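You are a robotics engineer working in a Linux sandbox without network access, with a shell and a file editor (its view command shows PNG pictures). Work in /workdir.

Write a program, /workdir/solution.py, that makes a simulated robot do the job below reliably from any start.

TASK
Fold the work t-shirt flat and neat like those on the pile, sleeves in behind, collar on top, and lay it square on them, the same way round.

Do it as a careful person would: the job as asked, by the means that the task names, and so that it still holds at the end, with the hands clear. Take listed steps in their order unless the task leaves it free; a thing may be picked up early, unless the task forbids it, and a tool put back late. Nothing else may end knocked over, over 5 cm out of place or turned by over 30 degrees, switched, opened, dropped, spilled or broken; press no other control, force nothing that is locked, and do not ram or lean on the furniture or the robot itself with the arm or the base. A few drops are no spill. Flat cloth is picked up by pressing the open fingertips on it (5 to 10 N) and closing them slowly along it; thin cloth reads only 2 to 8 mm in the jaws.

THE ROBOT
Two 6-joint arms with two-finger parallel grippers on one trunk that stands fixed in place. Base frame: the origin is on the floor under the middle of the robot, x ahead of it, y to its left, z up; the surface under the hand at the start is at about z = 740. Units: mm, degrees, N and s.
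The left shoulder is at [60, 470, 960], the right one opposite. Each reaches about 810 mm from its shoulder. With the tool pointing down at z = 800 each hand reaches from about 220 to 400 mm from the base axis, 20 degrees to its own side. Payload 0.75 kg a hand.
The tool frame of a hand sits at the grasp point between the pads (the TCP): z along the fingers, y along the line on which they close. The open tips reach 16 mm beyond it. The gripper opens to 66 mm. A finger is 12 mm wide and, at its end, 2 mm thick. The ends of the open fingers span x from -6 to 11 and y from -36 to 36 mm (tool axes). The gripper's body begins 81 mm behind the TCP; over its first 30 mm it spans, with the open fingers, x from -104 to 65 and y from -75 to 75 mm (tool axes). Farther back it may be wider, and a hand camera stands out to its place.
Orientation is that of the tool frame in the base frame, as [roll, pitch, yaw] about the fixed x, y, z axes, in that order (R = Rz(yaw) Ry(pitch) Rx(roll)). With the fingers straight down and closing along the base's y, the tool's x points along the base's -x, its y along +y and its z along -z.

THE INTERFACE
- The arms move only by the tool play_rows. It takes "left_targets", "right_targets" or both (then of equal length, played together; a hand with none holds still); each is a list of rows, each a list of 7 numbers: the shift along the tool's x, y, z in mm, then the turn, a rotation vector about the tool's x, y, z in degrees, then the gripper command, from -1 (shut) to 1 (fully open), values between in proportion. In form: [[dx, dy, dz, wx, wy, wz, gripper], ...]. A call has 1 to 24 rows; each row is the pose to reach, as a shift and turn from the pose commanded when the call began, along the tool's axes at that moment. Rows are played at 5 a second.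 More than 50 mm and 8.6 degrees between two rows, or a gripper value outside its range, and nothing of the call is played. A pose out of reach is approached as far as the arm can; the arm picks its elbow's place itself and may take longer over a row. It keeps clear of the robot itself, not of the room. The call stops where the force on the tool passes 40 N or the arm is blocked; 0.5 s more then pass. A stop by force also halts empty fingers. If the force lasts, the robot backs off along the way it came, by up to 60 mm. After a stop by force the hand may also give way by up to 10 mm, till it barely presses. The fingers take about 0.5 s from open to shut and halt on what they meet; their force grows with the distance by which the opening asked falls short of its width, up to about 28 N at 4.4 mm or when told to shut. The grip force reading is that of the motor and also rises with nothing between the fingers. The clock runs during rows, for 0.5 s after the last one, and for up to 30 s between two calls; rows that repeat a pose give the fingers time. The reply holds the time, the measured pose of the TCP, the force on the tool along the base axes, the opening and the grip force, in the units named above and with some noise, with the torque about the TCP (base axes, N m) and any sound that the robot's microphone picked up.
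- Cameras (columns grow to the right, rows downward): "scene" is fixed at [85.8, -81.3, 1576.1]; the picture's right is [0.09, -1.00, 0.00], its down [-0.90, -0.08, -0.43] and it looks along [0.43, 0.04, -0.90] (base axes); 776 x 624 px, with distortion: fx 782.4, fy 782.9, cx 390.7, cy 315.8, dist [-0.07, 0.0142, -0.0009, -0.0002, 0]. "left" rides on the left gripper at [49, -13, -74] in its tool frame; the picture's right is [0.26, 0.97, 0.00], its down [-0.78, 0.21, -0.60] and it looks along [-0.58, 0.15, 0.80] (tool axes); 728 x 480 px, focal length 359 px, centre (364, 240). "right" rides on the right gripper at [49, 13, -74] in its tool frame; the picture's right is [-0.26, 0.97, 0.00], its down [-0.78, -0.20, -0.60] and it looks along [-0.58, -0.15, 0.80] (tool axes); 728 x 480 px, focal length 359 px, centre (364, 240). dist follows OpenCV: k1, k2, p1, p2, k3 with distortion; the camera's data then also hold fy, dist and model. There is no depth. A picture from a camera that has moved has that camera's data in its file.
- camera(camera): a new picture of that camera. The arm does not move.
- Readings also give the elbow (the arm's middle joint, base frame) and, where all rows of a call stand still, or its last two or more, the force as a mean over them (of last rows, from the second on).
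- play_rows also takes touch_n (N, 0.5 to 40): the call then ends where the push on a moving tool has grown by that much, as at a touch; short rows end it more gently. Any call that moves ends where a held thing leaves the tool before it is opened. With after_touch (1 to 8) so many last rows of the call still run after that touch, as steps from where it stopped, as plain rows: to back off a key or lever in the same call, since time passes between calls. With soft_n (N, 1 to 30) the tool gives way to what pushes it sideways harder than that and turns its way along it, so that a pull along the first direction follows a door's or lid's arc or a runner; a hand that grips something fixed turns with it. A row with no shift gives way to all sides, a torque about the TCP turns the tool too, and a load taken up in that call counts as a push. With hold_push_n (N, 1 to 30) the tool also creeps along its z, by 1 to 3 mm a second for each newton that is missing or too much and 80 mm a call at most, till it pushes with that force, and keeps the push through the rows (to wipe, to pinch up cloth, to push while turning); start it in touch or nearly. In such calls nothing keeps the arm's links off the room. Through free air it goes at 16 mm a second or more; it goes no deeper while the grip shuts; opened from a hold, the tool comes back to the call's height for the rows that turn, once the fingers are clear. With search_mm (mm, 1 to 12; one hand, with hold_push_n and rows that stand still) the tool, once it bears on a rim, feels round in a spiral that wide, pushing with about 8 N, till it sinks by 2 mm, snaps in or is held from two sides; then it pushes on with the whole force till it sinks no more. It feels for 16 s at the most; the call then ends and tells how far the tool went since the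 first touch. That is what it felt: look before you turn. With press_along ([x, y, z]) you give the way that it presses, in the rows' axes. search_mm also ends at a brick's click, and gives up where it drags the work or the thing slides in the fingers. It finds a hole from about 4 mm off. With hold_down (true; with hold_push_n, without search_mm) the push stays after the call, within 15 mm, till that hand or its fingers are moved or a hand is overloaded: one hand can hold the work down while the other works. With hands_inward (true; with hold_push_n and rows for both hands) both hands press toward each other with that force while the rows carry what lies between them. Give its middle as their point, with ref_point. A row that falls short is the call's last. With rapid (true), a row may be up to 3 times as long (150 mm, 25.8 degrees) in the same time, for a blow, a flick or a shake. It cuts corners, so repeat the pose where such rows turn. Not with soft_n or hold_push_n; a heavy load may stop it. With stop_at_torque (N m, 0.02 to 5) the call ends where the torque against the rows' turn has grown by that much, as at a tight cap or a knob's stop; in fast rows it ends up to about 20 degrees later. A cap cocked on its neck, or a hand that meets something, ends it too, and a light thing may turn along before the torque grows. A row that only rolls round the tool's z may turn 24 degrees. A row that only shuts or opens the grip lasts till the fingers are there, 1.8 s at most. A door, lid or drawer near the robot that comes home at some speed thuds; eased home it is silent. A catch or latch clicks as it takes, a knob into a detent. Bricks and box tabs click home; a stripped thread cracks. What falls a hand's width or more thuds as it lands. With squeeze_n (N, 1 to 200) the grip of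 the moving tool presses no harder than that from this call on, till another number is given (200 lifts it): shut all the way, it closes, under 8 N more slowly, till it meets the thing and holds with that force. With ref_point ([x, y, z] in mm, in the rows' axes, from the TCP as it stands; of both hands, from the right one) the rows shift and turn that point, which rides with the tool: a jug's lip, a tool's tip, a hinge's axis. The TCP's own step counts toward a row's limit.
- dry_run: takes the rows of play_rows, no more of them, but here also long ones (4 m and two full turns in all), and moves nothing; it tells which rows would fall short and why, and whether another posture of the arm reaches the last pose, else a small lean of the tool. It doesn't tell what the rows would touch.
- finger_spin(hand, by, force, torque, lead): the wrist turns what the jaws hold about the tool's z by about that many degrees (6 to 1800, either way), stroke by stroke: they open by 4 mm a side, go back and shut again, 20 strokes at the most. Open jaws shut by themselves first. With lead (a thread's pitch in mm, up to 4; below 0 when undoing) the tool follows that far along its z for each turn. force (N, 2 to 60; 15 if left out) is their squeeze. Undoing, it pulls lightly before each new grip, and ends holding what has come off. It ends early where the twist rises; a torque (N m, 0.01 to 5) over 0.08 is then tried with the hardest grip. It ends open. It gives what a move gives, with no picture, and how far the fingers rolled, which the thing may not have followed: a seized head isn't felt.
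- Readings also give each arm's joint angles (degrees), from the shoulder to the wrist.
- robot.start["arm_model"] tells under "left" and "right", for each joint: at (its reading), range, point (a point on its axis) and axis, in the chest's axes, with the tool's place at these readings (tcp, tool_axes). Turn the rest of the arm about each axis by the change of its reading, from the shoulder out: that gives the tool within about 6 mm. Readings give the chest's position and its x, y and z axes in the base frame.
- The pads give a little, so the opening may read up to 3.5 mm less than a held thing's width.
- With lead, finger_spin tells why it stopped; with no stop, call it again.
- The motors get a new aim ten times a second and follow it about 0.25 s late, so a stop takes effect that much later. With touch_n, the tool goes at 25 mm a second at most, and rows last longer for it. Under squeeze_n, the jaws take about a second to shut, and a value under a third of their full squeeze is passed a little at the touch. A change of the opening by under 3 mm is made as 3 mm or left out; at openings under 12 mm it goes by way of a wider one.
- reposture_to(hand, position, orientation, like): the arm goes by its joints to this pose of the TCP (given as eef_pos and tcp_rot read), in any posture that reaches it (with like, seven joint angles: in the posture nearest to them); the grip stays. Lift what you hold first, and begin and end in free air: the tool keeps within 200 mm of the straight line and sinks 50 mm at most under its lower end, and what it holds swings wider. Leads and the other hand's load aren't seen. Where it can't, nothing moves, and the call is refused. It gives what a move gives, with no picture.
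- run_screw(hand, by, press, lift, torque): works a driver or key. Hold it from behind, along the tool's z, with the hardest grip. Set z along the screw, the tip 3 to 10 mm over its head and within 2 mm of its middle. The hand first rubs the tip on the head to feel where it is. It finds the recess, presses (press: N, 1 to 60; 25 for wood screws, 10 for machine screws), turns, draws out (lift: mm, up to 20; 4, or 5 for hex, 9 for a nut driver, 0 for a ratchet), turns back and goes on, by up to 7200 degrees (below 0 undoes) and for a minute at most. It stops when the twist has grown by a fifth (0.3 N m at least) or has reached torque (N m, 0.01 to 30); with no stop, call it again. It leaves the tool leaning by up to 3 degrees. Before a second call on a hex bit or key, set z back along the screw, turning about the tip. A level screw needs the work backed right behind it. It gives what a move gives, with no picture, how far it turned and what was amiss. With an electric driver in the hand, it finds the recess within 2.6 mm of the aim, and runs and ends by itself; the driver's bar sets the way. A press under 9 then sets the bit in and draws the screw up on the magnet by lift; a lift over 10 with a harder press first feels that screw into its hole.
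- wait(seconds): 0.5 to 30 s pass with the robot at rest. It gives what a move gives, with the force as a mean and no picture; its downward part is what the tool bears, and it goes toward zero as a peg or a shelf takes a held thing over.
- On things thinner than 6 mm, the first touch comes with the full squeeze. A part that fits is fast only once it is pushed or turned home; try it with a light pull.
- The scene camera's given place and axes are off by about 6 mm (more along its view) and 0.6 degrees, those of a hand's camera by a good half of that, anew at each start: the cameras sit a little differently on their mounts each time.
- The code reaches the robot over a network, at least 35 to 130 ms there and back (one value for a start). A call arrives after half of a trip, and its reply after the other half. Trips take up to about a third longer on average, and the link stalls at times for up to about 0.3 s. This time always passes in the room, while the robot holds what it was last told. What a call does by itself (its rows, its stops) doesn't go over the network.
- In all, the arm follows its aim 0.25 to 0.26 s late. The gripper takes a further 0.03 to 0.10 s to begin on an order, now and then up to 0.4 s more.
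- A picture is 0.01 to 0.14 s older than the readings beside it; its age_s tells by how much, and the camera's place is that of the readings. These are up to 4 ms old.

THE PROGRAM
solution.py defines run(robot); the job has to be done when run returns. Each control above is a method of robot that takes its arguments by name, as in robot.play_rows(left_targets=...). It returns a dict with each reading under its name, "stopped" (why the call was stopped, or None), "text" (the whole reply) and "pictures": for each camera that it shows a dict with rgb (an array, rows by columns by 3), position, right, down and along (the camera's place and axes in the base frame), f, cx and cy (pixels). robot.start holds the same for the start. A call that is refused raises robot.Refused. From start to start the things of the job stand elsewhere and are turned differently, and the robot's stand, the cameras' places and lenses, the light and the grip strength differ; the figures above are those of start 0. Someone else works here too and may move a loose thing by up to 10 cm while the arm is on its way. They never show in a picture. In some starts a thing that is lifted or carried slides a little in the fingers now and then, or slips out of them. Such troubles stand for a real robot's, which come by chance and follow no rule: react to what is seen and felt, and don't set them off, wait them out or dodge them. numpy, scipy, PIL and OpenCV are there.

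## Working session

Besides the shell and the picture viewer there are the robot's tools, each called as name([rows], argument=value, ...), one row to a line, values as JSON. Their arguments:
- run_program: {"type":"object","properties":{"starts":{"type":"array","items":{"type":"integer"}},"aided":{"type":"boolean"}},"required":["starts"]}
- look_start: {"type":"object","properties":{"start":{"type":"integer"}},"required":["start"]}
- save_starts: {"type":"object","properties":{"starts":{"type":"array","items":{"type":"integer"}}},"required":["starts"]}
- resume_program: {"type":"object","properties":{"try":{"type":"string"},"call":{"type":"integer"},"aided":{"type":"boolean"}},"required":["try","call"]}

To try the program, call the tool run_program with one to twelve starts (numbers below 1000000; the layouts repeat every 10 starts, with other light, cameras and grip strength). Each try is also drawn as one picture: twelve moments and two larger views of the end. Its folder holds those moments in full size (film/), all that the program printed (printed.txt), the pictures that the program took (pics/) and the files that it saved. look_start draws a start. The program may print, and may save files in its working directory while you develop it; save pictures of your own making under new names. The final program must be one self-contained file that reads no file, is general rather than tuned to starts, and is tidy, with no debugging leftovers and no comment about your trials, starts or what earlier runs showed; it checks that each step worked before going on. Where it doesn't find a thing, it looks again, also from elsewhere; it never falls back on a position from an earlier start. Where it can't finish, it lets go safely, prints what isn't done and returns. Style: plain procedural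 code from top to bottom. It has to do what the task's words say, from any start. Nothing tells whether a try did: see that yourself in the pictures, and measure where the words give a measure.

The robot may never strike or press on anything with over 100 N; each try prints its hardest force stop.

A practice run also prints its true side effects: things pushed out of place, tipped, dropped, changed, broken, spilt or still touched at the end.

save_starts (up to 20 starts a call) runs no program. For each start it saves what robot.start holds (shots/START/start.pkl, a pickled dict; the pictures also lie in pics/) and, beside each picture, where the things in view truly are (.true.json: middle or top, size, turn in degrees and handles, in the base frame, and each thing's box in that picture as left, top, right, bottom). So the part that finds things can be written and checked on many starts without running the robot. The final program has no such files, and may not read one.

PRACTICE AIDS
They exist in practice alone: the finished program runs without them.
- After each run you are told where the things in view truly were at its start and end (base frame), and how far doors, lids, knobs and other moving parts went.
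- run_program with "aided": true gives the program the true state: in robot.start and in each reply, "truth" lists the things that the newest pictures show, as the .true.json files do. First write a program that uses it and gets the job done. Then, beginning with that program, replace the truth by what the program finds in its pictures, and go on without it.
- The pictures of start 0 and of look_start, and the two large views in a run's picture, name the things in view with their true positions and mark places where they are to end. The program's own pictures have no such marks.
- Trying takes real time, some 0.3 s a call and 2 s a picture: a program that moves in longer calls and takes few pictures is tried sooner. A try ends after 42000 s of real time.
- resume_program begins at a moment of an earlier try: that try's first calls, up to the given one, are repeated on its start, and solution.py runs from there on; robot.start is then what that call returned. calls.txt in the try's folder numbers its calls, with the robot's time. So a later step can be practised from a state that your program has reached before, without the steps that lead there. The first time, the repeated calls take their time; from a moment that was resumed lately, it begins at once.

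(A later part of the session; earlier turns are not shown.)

View /workdir/pics/m.png

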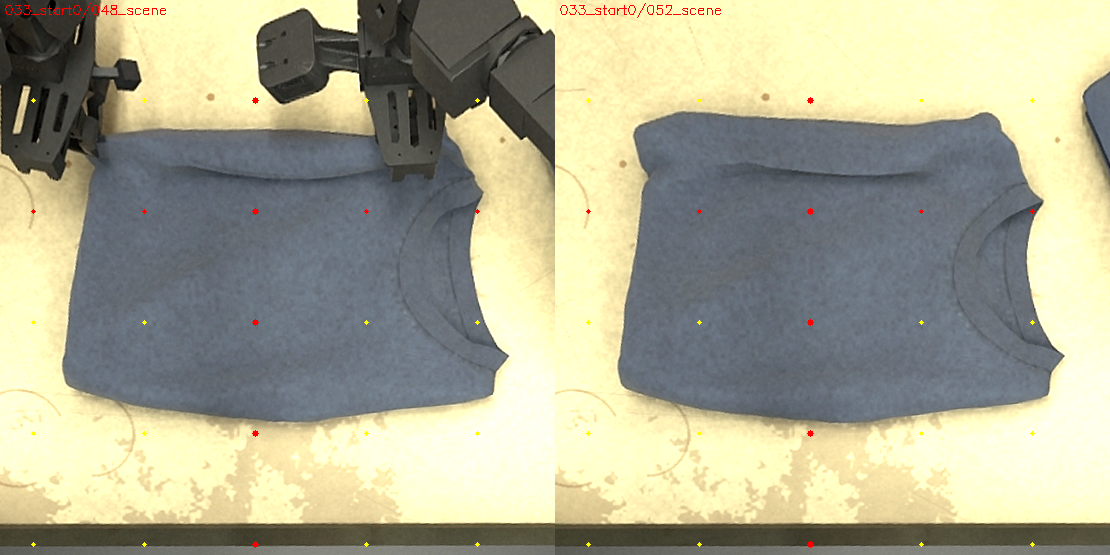

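```bash
cd /workdir; echo ------; cat tools/lib3.py; echo ------; cat tools/build.py; echo -----; cat exp.py
```

```text
------
import numpy as np, cv2, json, time, builtins
from scipy.spatial.transform import Rotation as Rot
SHOULDER={'left':np.array([60.,470,960]),'right':np.array([60.,-470,960])}; SH=SHOULDER
S={}
LOG=open('log.txt','w',buffering=1); STATE=open('state.jsonl','w',buffering=1)
def print(*a): builtins.print(*a,file=LOG)
np.set_printoptions(suppress=True,linewidth=200)
class Trouble(Exception): pass
def way(deg): return np.array([np.cos(np.radians(deg)),np.sin(np.radians(deg))])
def ang(v): return np.degrees(np.arctan2(v[1],v[0]))
def azim(h,p): return ang(np.array(p[:2])-SH[h][:2])
def frame(head,lean):
    return (Rot.from_rotvec([lean[1],-lean[0],0],degrees=True)*Rot.from_euler('z',head,degrees=True)).as_matrix()*[-1,1,-1]
def unframe(h,p,R):
    z=R[:,2]; n=np.hypot(z[0],z[1]); lean=z[:2]/max(n,1e-9)*np.degrees(np.arctan2(n,-z[2]))
    x=-(Rot.from_rotvec([-lean[1],lean[0],0],degrees=True).as_matrix()@R[:,0]); az=azim(h,p)
    return az+(ang(x)-az+180)%360-180,lean
def reaches(h,p,lean):
    t=np.radians(np.hypot(*lean)); z=np.append(np.array(lean)*np.pi/180*np.sinc(t/np.pi),-np.cos(t))
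    w=np.array(p)-200*z-SH[h]; r=np.hypot(w[0],w[1]); d=np.linalg.norm(w)
    if d>597 or d<150 or r<60: return False
    e=np.arctan2(w[2],r)+np.arccos((305.8**2+d*d-300**2)/(2*305.8*d))
    f=(w-305.8*np.array([w[0]/r*np.cos(e),w[1]/r*np.cos(e),np.sin(e)]))/300
    return 10.5<np.degrees(e)<170 and f@z>np.cos(np.radians(119))
def leaned(h,p,lean):
    out=way(azim(h,p))
    for t in range(0,125):
        if reaches(h,p,lean+out*t): return lean+out*t
    raise Trouble(f'{h} hand cannot reach {np.round(p)}')
def meas(h,r=None): return np.array((r or S['last'])[h+'_eef_pos'],float)
def sync(h,r):
    p=meas(h,r); head,lean=unframe(h,p,Rot.from_euler('xyz',r[h+'_tcp_rot'],degrees=True).as_matrix())
    S[h]=np.array([*p,head,*lean,S[h][6] if h in S else 1.])
def note():
    S['n']+=1; STATE.write(json.dumps({'n':S['n'],**{h:S[h].tolist() for h in SH}})+'\n')
def init(robot):
    S['robot']=robot; S['last']=robot.start; S['n']=0
    for h in SH: sync(h,robot.start)
    if RESUME:
        S['n']=RESUME['n']
        for h in SH:
            s=RESUME[h]
            if len(s)==3: head,lean=unframe(h,s[0],np.array(s[1])); s=[*s[0],head,*lean,s[2]]
            S[h]=np.array(s,float)
def pos(h): return S[h][:3].copy()
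def head(h): return S[h][3]
def W(p=None,head=None,lean=None,grip=None): return p,head,lean,grip
def move(left=None,right=None,step=45,turn=8,quiet=False,**kw):
    ways={h:w for h,w in (('left',left),('right',right)) if w}; cur={h:S[h].copy() for h in ways}; rows={h:[] for h in ways}
    for i in range(max(map(len,ways.values()))):
        nxt={}
        for h,w in ways.items():
            p,hd,lean,g=w[i] if i<len(w) else W(); s=cur[h].copy()
            if p is not None: s[:3]=p
            if hd is not None: s[3]=hd
            if g is not None: s[6]=g
            if lean is not None: s[4:6]=lean*way(azim(h,s)) if np.isscalar(lean) else lean
            s[4:6]=leaned(h,s[:3],s[4:6]); nxt[h]=s
        k=1
        while True:
            seg={}; worst=0
            for h in ways:
                seg[h]=np.linspace(cur[h],nxt[h],k+1)
                for s in seg[h][1:-1]: s[4:6]=leaned(h,s[:3],s[4:6])
                d=np.diff(seg[h],axis=0); Rs=Rot.from_matrix([frame(s[3],s[4:6]) for s in seg[h]])
                roll=not d[:,[0,1,2,4,5]].any()
                worst=max(worst,np.linalg.norm(d[:,:3],axis=1).max()/step,np.abs(d[:,3]).max()/(23 if roll else 30),0 if roll else np.degrees((Rs[:-1].inv()*Rs[1:]).magnitude().max())/turn)
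            if worst<=1: break
            k=max(k+1,int(k*min(worst,4)))
        for h in ways: rows[h]+=list(seg[h][1:])
        cur=nxt
    for a in range(0,len(rows[h]),24):
        args={}
        for h in ways:
            R0=frame(S[h][3],S[h][4:6])
            args[h+'_targets']=[[*map(float,R0.T@(s[:3]-S[h][:3])),*map(float,Rot.from_matrix(R0.T@frame(s[3],s[4:6])).as_rotvec(degrees=True)),float(s[6])] for s in rows[h][a:a+24]]
        r=S['last']=S['robot'].play_rows(**args,**kw)
        for h in ways:
            S[h]=rows[h][a:a+24][-1].copy()
            if not quiet: print(f"#{S['n']+1} t{r['time']:.1f} {h[0]}",np.round(S[h][:6]).astype(int),'err',np.round(meas(h)-S[h][:3]).astype(int),'F',np.round(r[h+'_ft_force']).astype(int),'w',r[h+'_grip_width'],r[h+'_gripper_force'])
        if r['stopped'] or 'short' in r['text']:
            for h in ways: sync(h,r)
            note(); print('STOP',r['stopped'],[l for l in r['text'].split('\n') if 'short' in l]); raise Trouble('stopped')
        note()
    return r
def look(name='scene'):
    r=S['robot'].camera(camera=name); note(); print('call',S['n'],'picture',name)
    for t in r.get('truth',[]):
        if t['name']=='work t-shirt': print('  shirt',np.array(t['own_corners']).astype(int).tolist(),np.array(t['neck']).astype(int).tolist(),t['lies_open'],t['top_z'],np.array(t['corners']).astype(int)[:,:2].tolist())
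        elif name=='scene': print('  ',t['name'][:6],t['centre'],t.get('yaw'))
    return r
def pinch_lean(h,xy,hd,z):
    """the head nearest to hd, and the least lean about the closing line, that reach xy"""
    for cost in range(0,140,2):
        for d in range(-cost,cost+1,2):
            for t in {cost-abs(d),abs(d)-cost}:
                lean=way(hd+d)*t
                if abs(t)<=42 and all(reaches(h,[*(xy-lean*.26),z+dz],lean) for dz in (0,60)): return hd+d,lean
    raise Trouble('pinch out of reach')
def pinch(goals,open_=1,depth=8,floor=741,n=5):
    ways={}; low={}
    for h,(xy,hd) in goals.items():
        hd,lean=pinch_lean(h,np.array(xy,float),hd,floor+5); tip=np.array([*xy,floor])-16*frame(hd,lean)[:,2]; q=lambda z:tip+[0,0,z]
        print('pinch',h,np.round(xy),round(hd),np.round(lean)); low[h]=(q(-depth),hd,lean)
        ways[h]=[W(q(130),hd,lean,open_),W(q(50),lean=lean),W(q(20)),W(q(3)),W(q(-depth))]
    move(**ways,quiet=True)
    for k in range(4):
        try:
            ways={}
            for h,(p,hd,lean) in low.items():
                g=min(open_,S['last'][h+'_grip_width']/33-1)
                ways[h]=[W(p-[0,0,.3*(i%2)],hd,lean,x) for i,x in enumerate(np.linspace(g,-1,n+1).tolist()+[-1,-1])]
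            return move(**ways)
        except Trouble: pass
def release(hs,by=(0,0,0),up=120,g=.3):
    by=np.array(by,float)
    return move(**{h:[W(pos(h)+by*.3+[0,0,.5],grip=-.3),W(pos(h)+by*.6+[0,0,1],grip=g),W(pos(h)+by+[0,0,10]),W(pos(h)+by+[0,0,up],grip=1)] for h in hs})
def park():
    move([W([300,560,1100],20,0)],[W([300,-620,1100],-30,0)],quiet=True); return look()
def overview(h,p,tilt=40):
    move(**{h:[W(p,azim(h,p),tilt,1),W(head=azim(h,p)+(168 if h=='left' else -168)),W()]},quiet=True)
    r=look(h); move(**{h:[W(head=azim(h,p))]},quiet=True); return r
def pair(c,z,th,D,hl,hr,lean=0):
    """hands D either side of c, the left one in direction th"""
    e=way(th)*D; return W([*(c+e),z],hl+th,lean),W([*(c-e),z],hr+th,lean)
def both(pairs,**k): return move([a for a,b in pairs],[b for a,b in pairs],**k)
------
import sys,json
st=None
if len(sys.argv)>2:
    st=[json.loads(l) for l in open(f'/workdir/runs/{sys.argv[2]}/state.jsonl')]
    st=[s for s in st if s['n']==int(sys.argv[3])][0]
open('/workdir/solution.py','w').write(f'RESUME={st!r}\n'+open('/workdir/tools/lib3.py').read()+open(sys.argv[1]).read())
-----
def run(robot):
    init(robot)
    pinch({'left':((565,20),0),'right':((296,20),0)})
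    b=pos('left'); a=pos('right'); hl=head('left'); hr=head('right'); D=(565-296)/2+6
    move([W(b+[0,0,60])],[W(a+[0,0,60])]); look()
    both([pair(np.array(c),z,th,D,hl,hr) for th,c,z in ((0,(440,80),1000),(20,(450,100),1200),(55,(480,60),1270),(90,(520,0),1270))]); look()
    xf=285; L=225
    both([pair(np.array([x,0]),758+z,90,D,hl,hr) for x,z in ((xf+200,L+215),(xf+100,L+130),(xf-45,L+15),(xf,L),(xf+.7*L+15,.7*L),(xf+L+30,27))]); look()
    release(['left','right']); park()
```

```bash
cd /workdir; cat tools/lib2.py; echo ------; cat tools/cam.py; echo -----; cat tools/reg_test.py; echo ----; cat tools/zv.py; ls; ls runs | tail -40
```

```text
import numpy as np, cv2, json, time, pickle
from scipy.spatial.transform import Rotation as Rot
SH={'left':np.array([60.,470,960]),'right':np.array([60.,-470,960])}
DOWN=np.diag([-1.,1,-1])
S={}
import builtins
LOG=open('log.txt','w',buffering=1)
def print(*a): builtins.print(*a,file=LOG)
np.set_printoptions(suppress=True)
def rot(axis,deg): 
    axis=np.array(axis,float); return Rot.from_rotvec(axis/np.linalg.norm(axis)*np.radians(deg)).as_matrix()
def meas(r,h): return np.array(r[h+'_eef_pos'],float), Rot.from_euler('xyz',r[h+'_tcp_rot'],degrees=True).as_matrix()
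def ori(h,p,yaw=0,tilt=0):
    d=np.array(p[:2])-SH[h][:2]; d/=np.linalg.norm(d)
    return rot([d[1],-d[0],0],tilt)@rot([0,0,1],yaw)@DOWN
def azim(h,p):
    d=np.array(p[:2])-SH[h][:2]; return np.degrees(np.arctan2(d[1],d[0]))
STATE=open('state.jsonl','w',buffering=1)
def note():
    S['n']+=1; STATE.write(json.dumps({'n':S['n'],**{h:[np.array(S[h][0]).tolist(),np.array(S[h][1]).tolist(),float(S[h][2])] for h in SH}})+'\n')
def init(robot):
    S['robot']=robot; S['last']=robot.start; S['n']=0
    for h in SH:
        p,R=meas(robot.start,h); S[h]=[p,R,1.0 if robot.start[h+'_grip_width']>20 else -1.0]
    if RESUME:
        S['n']=RESUME['n']
        for h in SH: S[h]=[np.array(RESUME[h][0]),np.array(RESUME[h][1]),RESUME[h][2]]
def show(r,hs=SH):
    for h in hs:
        p,R=meas(r,h)
        print(f"#{S['n']+1} t{r['time']:.1f} {h[0]} cmd",np.round(S[h][0]),'err',np.round(p-S[h][0],1),'rot',np.round(np.degrees(Rot.from_matrix(R@S[h][1].T).as_rotvec()),1),'F',r[h+'_ft_force'],'w',r[h+'_grip_width'],r[h+'_gripper_force'],'j',np.round(r[h+'_joint angles']).astype(int).tolist(),(r['stopped'] or '')[:70])
def move(left=None,right=None,step=45,turn=8,quiet=False,**kw):
    """left/right: list of (p,R,g), None keeps"""
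    way={h:w for h,w in (('left',left),('right',right)) if w}
    n=max(len(w) for w in way.values())
    cur={h:list(S[h]) for h in way}; rows={h:[] for h in way}
    for i in range(n):
        nxt={}
        for h,w in way.items():
            t=w[i] if i<len(w) else (None,None,None)
            nxt[h]=[cur[h][k] if t[k] is None else np.array(t[k],float) for k in range(3)]
        k=1
        for h in way:
            k=max(k,np.linalg.norm(nxt[h][0]-cur[h][0])/step,np.degrees(Rot.from_matrix(cur[h][1].T@nxt[h][1]).magnitude())/turn)
        k=int(np.ceil(k))
        for h in way:
            rv=Rot.from_matrix(cur[h][1].T@nxt[h][1]).as_rotvec()
            for j in range(1,k+1):
                f=j/k; rows[h].append([cur[h][0]+(nxt[h][0]-cur[h][0])*f,cur[h][1]@Rot.from_rotvec(rv*f).as_matrix(),float(cur[h][2]+(nxt[h][2]-cur[h][2])*f)])
        cur=nxt
    N=len(rows[h])
    for a in range(0,N,24):
        args={}
        for h in way:
            p0,R0,_=S[h]
            args[h+'_targets']=[[*map(float,R0.T@(p-p0)),*map(float,np.degrees(Rot.from_matrix(R0.T@R).as_rotvec())),g] for p,R,g in rows[h][a:a+24]]
        t0=time.time()
        r=S['robot'].play_rows(**args,**kw); S['last']=r
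        for h in way: S[h]=list(rows[h][a:a+24][-1])
        if not quiet: show(r,way)
        extra=[l for l in r['text'].split('\n') if not l.startswith(('time','left_','right_','chest','left joints','right joints'))]
        if extra and not r['stopped']: print('TEXT',extra)
        if r['stopped'] or 'short' in r['text']:
            for h in way: S[h][0],S[h][1]=meas(r,h)
            note(); print('STOP',r['stopped'],extra); raise Exception('stopped')
        note()
    return r
def pic(name='scene'):
    r=S['robot'].camera(camera=name)
    if 'truth' in r:
        T=r['truth']; T=T['things'] if isinstance(T,dict) else T
        for t in T:
            if t['name']=='work t-shirt': print('TRUTH',{k:v for k,v in t.items() if k not in('name','box')})
    return r['pictures'][name]

def joints(h,p,R):
    w=np.array(p)-200*R[:,2]-SH[h]; r=np.hypot(w[0],w[1]); d=np.linalg.norm(w)
    if d>595 or d<150 or r<60 or w[0]<-40: return None
    e1=np.arctan2(w[2],r)+np.arccos((305.8**2+d*d-300**2)/(2*305.8*d))
    if not 11<np.degrees(e1)<170: return None
    a=np.array([w[0]/r,w[1]/r,0]); f=(w-305.8*(a*np.cos(e1)+[0,0,np.sin(e1)]))/300
    pitch=np.degrees(np.arccos(np.clip(f@R[:,2],-1,1)))
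    return pitch if pitch<118 else None
def G(h,p,yaw=None,g=None,pref=0):
    """yaw: heading of the jaws (0 closes along y); None = arm's own plane"""
    p=np.array(p,float); yaw=azim(h,p) if yaw is None else yaw
    for k in range(60):
        for t in sorted(range(-20,130,2),key=lambda t:abs(t-pref)):
            R=ori(h,p,yaw,t)
            if joints(h,p,R) is not None and (t<=44 or p[2]>800+(t-44)*2.5):
                if k: print('clamped',h,np.round(p),k*5)
                return (p,R,g)
        p=p-[5,0,0]
    raise Exception('unreachable')
def pinch_pose(h,xy,yaw):
    p=np.array([xy[0],xy[1],757.]); az=azim(h,p); best=None
    for d in range(-90,91,10):
        y=az+(yaw+d-az+90)%180-90 if abs((yaw+d-az+180)%360-180)>125 else az+(yaw+d-az+180)%360-180
        for t in range(-42,43,3):
            R=rot([0,0,1],y)@rot([0,-1,0],t)@DOWN
            if joints(h,p,R) is not None and joints(h,p+[0,0,50],R) is not None:
                c=abs(d)+abs(t)*.8
                if best is None or c<best[0]: best=(c,R,y,t)
    if best is None: print('UNREACHABLE',h,xy); return rot([0,0,1],az)@rot([0,-1,0],42)@DOWN,az
    print('pinch',h,np.round(xy),'yaw',round(best[2]),'lean',best[3])
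    return best[1],best[2]
def truth(r=None):
    r=r or S['last']
    for t in r['truth']:
        if t['name']=='work t-shirt': return t
def look(name='scene'):
    r=S['robot'].camera(camera=name); note(); t=truth(r) if 'truth' in r else None; print('call',S['n'],'picture',name)
    if t: print('TRUTH',name,np.array(t['own_corners']).astype(int).tolist(),np.array(t['neck']).astype(int).tolist(),t['lies_open'],t['top_z'],np.array(t['corners']).astype(int)[:,:2].tolist())
    return t
def pos(h): return S[h][0].copy()
def pinch(goals,open_=1,depth=8,floor=741):
    """goals: {hand:(xy,yaw)}"""
    way={}
    for h,(xy,yaw) in goals.items():
        R,y=pinch_pose(h,xy,yaw); S[h+'yaw']=y
        tip=np.array([xy[0],xy[1],floor])-16*R[:,2]; q=lambda z:tip+[0,0,z]
        gs=np.linspace(open_,-1,6)[1:].tolist()+[-1,-1]
        way[h]=[G(h,q(130),y,open_),(q(50),R,None),(q(20),None,None),(q(3),None,None),(q(-depth),None,None),(q(-depth-.3),None,None)]+[(q(-depth-.3*(i%2)),None,g) for i,g in enumerate(gs)]
    return move(**way)
def release(hs,by=(0,0,0),up=120,g=0.3):
    by=np.array(by,float)
    return move(**{h:[(pos(h)+by*.3+[0,0,.5],None,-.3),(pos(h)+by*.6+[0,0,1],None,g),(pos(h)+by+[0,0,10],None,g),G(h,pos(h)+by+[0,0,up],heading(h),1)] for h in hs})
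def heading(h):
    R=S[h][1]; z=R[:,2]; ax=np.cross(z,[0,0,-1]); n=np.linalg.norm(ax)
    if n>1e-6: R=rot(ax,np.degrees(np.arctan2(n,-z[2])))@R
    return np.degrees(np.arctan2(-R[1,0],-R[0,0]))
def overview(h,p,tilt=40,back=True,roll=None):
    roll=roll or (170 if h=='left' else -170); az=azim(h,p)
    move(**{h:[G(h,p,None,1,tilt)]},rapid=True,step=100,turn=16)
    move(**{h:[G(h,p,az+roll,1,tilt),(None,None,None)]},turn=23)
    t=look(h)
    if back: move(**{h:[G(h,p,None,1,tilt)]},turn=23)
    return t
def both(L,R,**k): return move([G('left',*a) for a in L],[G('right',*a) for a in R],**k)
def unit(v): return np.array(v,float)/np.linalg.norm(v)
def ang(v): return np.degrees(np.arctan2(v[1],v[0]))
def gap(r=None):
    r=r or S['last']; return np.linalg.norm(meas(r,'left')[0]-meas(r,'right')[0])
def stretch(limit,stepmm=20,slack=14):
    """moves the left hand away till the arms lag"""
    while True:
        d=pos('left')-pos('right'); n=np.linalg.norm(d); print('stretch cmd',round(n),'meas',round(gap()))
        if n-gap()>slack or n>limit: return gap()
        move([(pos('left')+d/n*stepmm/2,None,None)],[(pos('right')-d/n*stepmm/2,None,None)],quiet=True)
def exact(h,xy,yaw,open_=1,depth=8,floor=741,lean=None):
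    return pinch({h:(xy,yaw)},open_,depth,floor)
def ulay(xf,s,yl,yr,Ll,Lr,yawl,yawr,flap=190,over=5,lead=45):
    """s=+1: held edge ends on the far side"""
    def P(y,L,yaw):
        return [([xf+s*170,y,758+L+flap],yaw,None,10),([xf-s*lead,y,758+L+15],yaw),([xf,y,758+L],yaw),([xf+s*(L+over),y,768],yaw)]
    return both(P(yl,Ll,yawl),P(yr,Lr,yawr))
def dry(left=None,right=None):
    args={}
    for h,w in (('left',left),('right',right)):
        if w:
            p0,R0,_=S[h]
            args[h+'_targets']=[[*map(float,R0.T@(np.array(p)-p0)),*map(float,np.degrees(Rot.from_matrix(R0.T@R).as_rotvec())),.3] for p,R in w]
    r=S['robot'].dry_run(**args); note(); return r
def LP(xy,yaw,lean,z=741):
    R=rot([0,0,1],yaw)@rot([0,-1,0],lean)@DOWN; return np.array([xy[0],xy[1],z])-16*R[:,2],R
def pinch2(goals,open_=1,depth=8,floor=741):
    way={}
    for h,(xy,yaw,lean) in goals.items():
        tip,R=LP(xy,yaw,lean,floor); q=lambda z:tip+[0,0,z]
        gs=np.linspace(open_,-1,6)[1:].tolist()+[-1,-1]
        way[h]=[G(h,q(130),yaw,open_),(q(50),R,None),(q(20),None,None),(q(3),None,None),(q(-depth),None,None),(q(-depth-.3),None,None)]+[(q(-depth-.3*(i%2)),None,g) for i,g in enumerate(gs)]
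    return move(**way)
def park():
    both([([300,560,1100],)],[([350,-450,1000],)]); return look()
HALF=np.array([184.,146.]); GYR=220.
def push_set():
    out=[]
    for ax in (0,1):
        for sg in (-1,1):
            for off in (-.8,-.55,-.3,0,.3,.55,.8):
                for dev in (-20,0,20):
                    r=np.zeros(2); r[ax]=sg*(HALF[ax]+8); r[1-ax]=off*HALF[1-ax]
                    n=np.zeros(2); n[ax]=-sg; a=np.radians(dev); f=np.array([n[0]*np.cos(a)-n[1]*np.sin(a),n[0]*np.sin(a)+n[1]*np.cos(a)])
                    for s in (15,30,50,75,105,140,180): out.append([*r,*n,*f,s])
    return np.array(out)
def slide(pose,A,frac=1.):
    """pose (...,3), pushes A (...,7)"""
    w=(A[...,0]*A[...,5]-A[...,1]*A[...,4])/GYR**2*A[...,6]*frac+1e-9; s=A[...,6]*frac
    a,b=np.sin(w)/w,(1-np.cos(w))/w
    d=np.stack([a*A[...,4]-b*A[...,5],b*A[...,4]+a*A[...,5]],-1)*s[...,None]
    return np.concatenate([world(pose,d),(pose[...,2]+w)[...,None]],-1)
def world(pose,r):
    c,s=np.cos(pose[...,2]),np.sin(pose[...,2])
    return np.stack([pose[...,0]+c*r[...,0]-s*r[...,1],pose[...,1]+s*r[...,0]+c*r[...,1]],-1)
def plan_push(pose,goal,ymax):
    A=push_set(); beam=np.array([pose]); first=np.array([-1]); spent=np.zeros(1); best=(1e9,None)
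    for depth in range(5):
        P=beam[:,None]; ok=True
        for fr in (0,.5,1):
            Q=slide(P,A[None],fr); tip=world(Q,A[None,:,:2]-(25*A[None,:,2:4] if fr==0 else 0)); d=np.linalg.norm(tip-SH['right'][:2],axis=-1)
            ok=ok&(tip[...,0]>240)&(d<590)&(d>190)
            if fr:
                for k in ((1,1),(1,-1),(-1,1),(-1,-1)):
                    q=world(Q,HALF*k); ok=ok&(q[...,0]>min(195,world(pose,HALF*k)[0]-1))&(q[...,1]<ymax)
        err=np.hypot(np.linalg.norm(Q[...,:2]-goal[:2],axis=-1),200*(Q[...,2]-goal[2]))
        cost=spent[:,None]+10+A[None,:,6]*.03; tot=np.where(ok,err+cost,1e9)
        idx=np.argsort(tot,axis=None)[:20000]; i,j=np.unravel_index(idx,tot.shape)
        _,k=np.unique(np.round(Q[i,j]/[12,12,.06]),axis=0,return_index=True); k=np.sort(k)[:250]; i,j=i[k],j[k]
        beam=Q[i,j]; first=j if depth==0 else first[i]; spent=cost[i,j]
        if tot[i[0],j[0]]<best[0]: best=(tot[i[0],j[0]],first[0],depth+1)
    return A[best[1]],best
def pile_truth():
    r=S['robot'].camera(camera='scene'); note()
    T=[t for t in r['truth'] if t['name'].startswith('folded')]; t=max(T,key=lambda t:t['centre'][2])
    return np.array([*t['centre'][:2],np.radians(t['yaw']+90)])
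def do_push(pose,a):
    start=world(pose,a[:2]-25*a[2:4]); n=world(np.array([0,0,pose[2]]),a[2:4]); az=azim('right',start)
    yaw=az+(ang(n)-az+90)%180-90
    pts=[world(slide(pose,a,f),a[:2]) for f in np.linspace(0,1,6)]; end=slide(pose,a); back=pts[-1]-15*world(np.array([0,0,end[2]]),a[2:4])
    q=lambda p,z,g=None:G('right',[p[0],p[1],z],yaw,g)
    move(right=[q(start,870,-1),q(start,790),q(start,770)],quiet=True)
    move(right=[q(p,770) for p in pts]+[q(pts[-1],770),q(back,772),q(back,880)],step=25,quiet=True)
    return end
def bring(goal,ymax,tol=14):
    for i in range(8):
        pose=pile_truth(); print('pile',np.round(pose[:2]),round(np.degrees(pose[2])))
        if np.hypot(np.linalg.norm(pose[:2]-goal[:2]),200*(pose[2]-goal[2]))<tol: break
        t=time.time(); a,b=plan_push(pose,goal,ymax); e=do_push(pose,a); print('push',np.round(a,2),b,'->',np.round(e[:2]),round(np.degrees(e[2])))
    return pose
------
import numpy as np, cv2, json, pickle
def project(c,P):
    P=np.asarray(P,float); d=P-np.array(c['position'])
    z=d@np.array(c['along']); x=d@np.array(c['right'])/z; y=d@np.array(c['down'])/z
    if c.get('dist') is not None:
        k1,k2,p1,p2,k3=c['dist']; r2=np.minimum(x*x+y*y,3)
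        s=1+k1*r2+k2*r2**2+k3*r2**3
        x,y=x*s+2*p1*x*y+p2*(r2+2*x*x), y*s+p1*(r2+2*y*y)+2*p2*x*y
    u=c['f']*x+c['cx']; v=c.get('fy',c['f'])*y+c['cy']
    u=np.where(z>1,u,-1e4); v=np.where(z>1,v,-1e4)
    return np.stack([u,v],-1)
def top(c,rgb,z=740,x0=1000,y0=900,w=1800,h=1000,s=2):
    r,cc=np.mgrid[0:h//s,0:w//s]
    P=np.stack([x0-r*s,y0-cc*s,np.full(r.shape,z)],-1)
    uv=project(c,P).astype(np.float32)
    return cv2.remap(rgb,uv[...,0],uv[...,1],cv2.INTER_LINEAR)
def grid(im,x0=1000,y0=900,s=2,step=100):
    im=im.copy()
    for x in range(-500,1500,step):
        for y in range(-1500,1500,step):
            p=(int((y0-y)/s),int((x0-x)/s))
            cv2.circle(im,p,2 if x and y else 3,(0,255,255) if x%500 and y%500 else (0,0,255),-1)
    return im
def load(path):
    return json.load(open(path+'.json')), cv2.imread(path+'.png')
-----
import sys; sys.path.insert(0,'tools')
from cam import *
import glob,time
from scipy.optimize import least_squares
from scipy.spatial.transform import Rotation as Rot
def classes(im):
    L=np.log(cv2.GaussianBlur(im.astype(np.float32),(0,0),1.0)+8)
    g=L.mean(2); t=np.median(L[g>np.percentile(g,75)],0); D=L-t
    blue=D[...,0]-D[...,2]; lum=D.mean(2); green=D[...,1]-D[...,2]
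    table=(np.abs(blue)<.11)&(lum>-.6)&(np.abs(green)<.08)
    return table,blue>.38,g
def texture(c,im):
    table,cloth,g=classes(im)
    table=cv2.morphologyEx(table.astype(np.uint8),cv2.MORPH_CLOSE,np.ones((5,5)))
    table=cv2.erode(table,np.ones((7,7)))
    m=top(c,table.astype(np.float32))>.99; G=top(c,g); w=m.astype(np.float32)
    hp=cv2.GaussianBlur(G*w,(0,0),.8)/(cv2.GaussianBlur(w,(0,0),.8)+1e-6)-cv2.GaussianBlur(G*w,(0,0),4)/(cv2.GaussianBlur(w,(0,0),4)+1e-6)
    hp*=w
    e=np.sqrt(cv2.GaussianBlur(hp*hp,(0,0),6)/(cv2.GaussianBlur(w,(0,0),6)+1e-3))
    return (hp/(e+.004)).astype(np.float32),m
def world(r,c): return np.stack([1000-2*r,900-2*c,np.full(np.shape(r),740.)],-1)
def moved(c,x):
    R=Rot.from_rotvec(np.radians(x[:3])).as_matrix(); d=dict(c)
    for k in ('right','down','along'): d[k]=R@np.array(c[k])
    d['position']=np.array(c['position'])+x[3:]; return d
def match(A,ma,B,mb,search,half=22):
    out=[]
    Bp=np.pad(B,search+half)
    for r in range(half,A.shape[0]-half,half):
        for c in range(half,A.shape[1]-half,half):
            if ma[r-half:r+half,c-half:c+half].mean()<.8 or not mb[r,c]: continue
            res=cv2.matchTemplate(Bp[r:r+2*(search+half),c:c+2*(search+half)],A[r-half:r+half,c-half:c+half],cv2.TM_CCORR)/(4*half*half)
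            _,v,_,(j,i)=cv2.minMaxLoc(res)
            out.append((r,c,r+i-search,c+j-search,v))
    return np.array(out)
for s,n in ((3,28),(5,27),(6,27),(8,27),(13,27),(16,27)):
    cs,ims=load(f'runs/006_start{s}/pics/002_scene'); B,mb=texture(cs,ims)
    for f in (f'{n:03d}_left','000_left','000_right'):
        t0=time.time()
        c,im=load(f'runs/006_start{s}/pics/{f}'); x=np.zeros(6)
        for search in (40,8):
            cc=moved(c,x); A,ma=texture(cc,im); M=match(A,ma,B,mb,search)
            if len(M)<4: print('few'); break
            uv=project(cc,world(M[:,0],M[:,1])); W=world(M[:,2],M[:,3])
            good=M[:,4]>.2
            fun=lambda x:np.r_[((project(moved(c,x),W[good])-uv[good])/1.).ravel(),x[:3]/8,x[3:]/12]
            x=least_squares(fun,x,loss='cauchy',f_scale=2 if search>10 else 1).x
            e=np.linalg.norm(project(moved(c,x),W)-uv,axis=1)
        print(s,f,len(M),good.sum(),(e<2).sum(),np.round(np.median(M[:,4]),2),np.round(x,1),round(time.time()-t0,2))
v=np.hstack([B,A]); cv2.imwrite('pics/m.png',np.clip(v*50+128,0,255))
----
# zv.py cols mm_per_px cx cy half files... : zoomed top views -> pics/m.png
import sys; sys.path.insert(0,'/workdir/tools')
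from cam import *
cols=int(sys.argv[1]); s,cx,cy,hf=map(float,sys.argv[2:6]); ims=[]
for f in sys.argv[6:]:
    f=f.replace('.png',''); z=755.
    if '@' in f: f,z=f.split('@'); z=float(z)
    c,im=load(f); n=int(2*hf/s); r,cc=np.mgrid[0:n,0:n]
    uv=project(c,np.stack([cx+hf-r*s,cy+hf-cc*s,np.full(r.shape,z)],-1)).astype(np.float32)
    t=cv2.remap(im,uv[...,0],uv[...,1],cv2.INTER_CUBIC).astype(float)
    b=(t[...,0]>t[...,2]*1.2); g=125/max(np.median(t[...,0][b]),20) if b.any() else 1
    t=grid(np.clip(t*g,0,255).astype(np.uint8),cx+hf,cy+hf,s)
    cv2.putText(t,f.replace('runs/','').replace('pics/',''),(4,14),0,.45,(0,0,255),1); ims.append(t)
rows=[np.hstack(ims[i:i+cols]) for i in range(0,len(ims),cols)]
W=max(r.shape[1] for r in rows)
cv2.imwrite('/workdir/pics/m.png',np.vstack([np.pad(r,((0,0),(0,W-r.shape[1]),(0,0))) for r in rows]))
exp.py
pics
runs
shots
solution.py
start0
tools
005_start9
006_start13
006_start16
006_start3
006_start5
006_start6
006_start8
007_start1
007_start13
007_start5
007_start6
007_start7
007_start9
008_start0
008_start9
009_start0
010_start0
011_start0
012_start0
013_start0
014_start0
015_start0
016_start0
017_start0
018_start0
019_start0
020_start0
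021_start0
022_start0
023_start0
024_start0
025_start0
026_start0
027_start0
028_start0
029_start0
030_start0
031_start0
032_start0
033_start0
```

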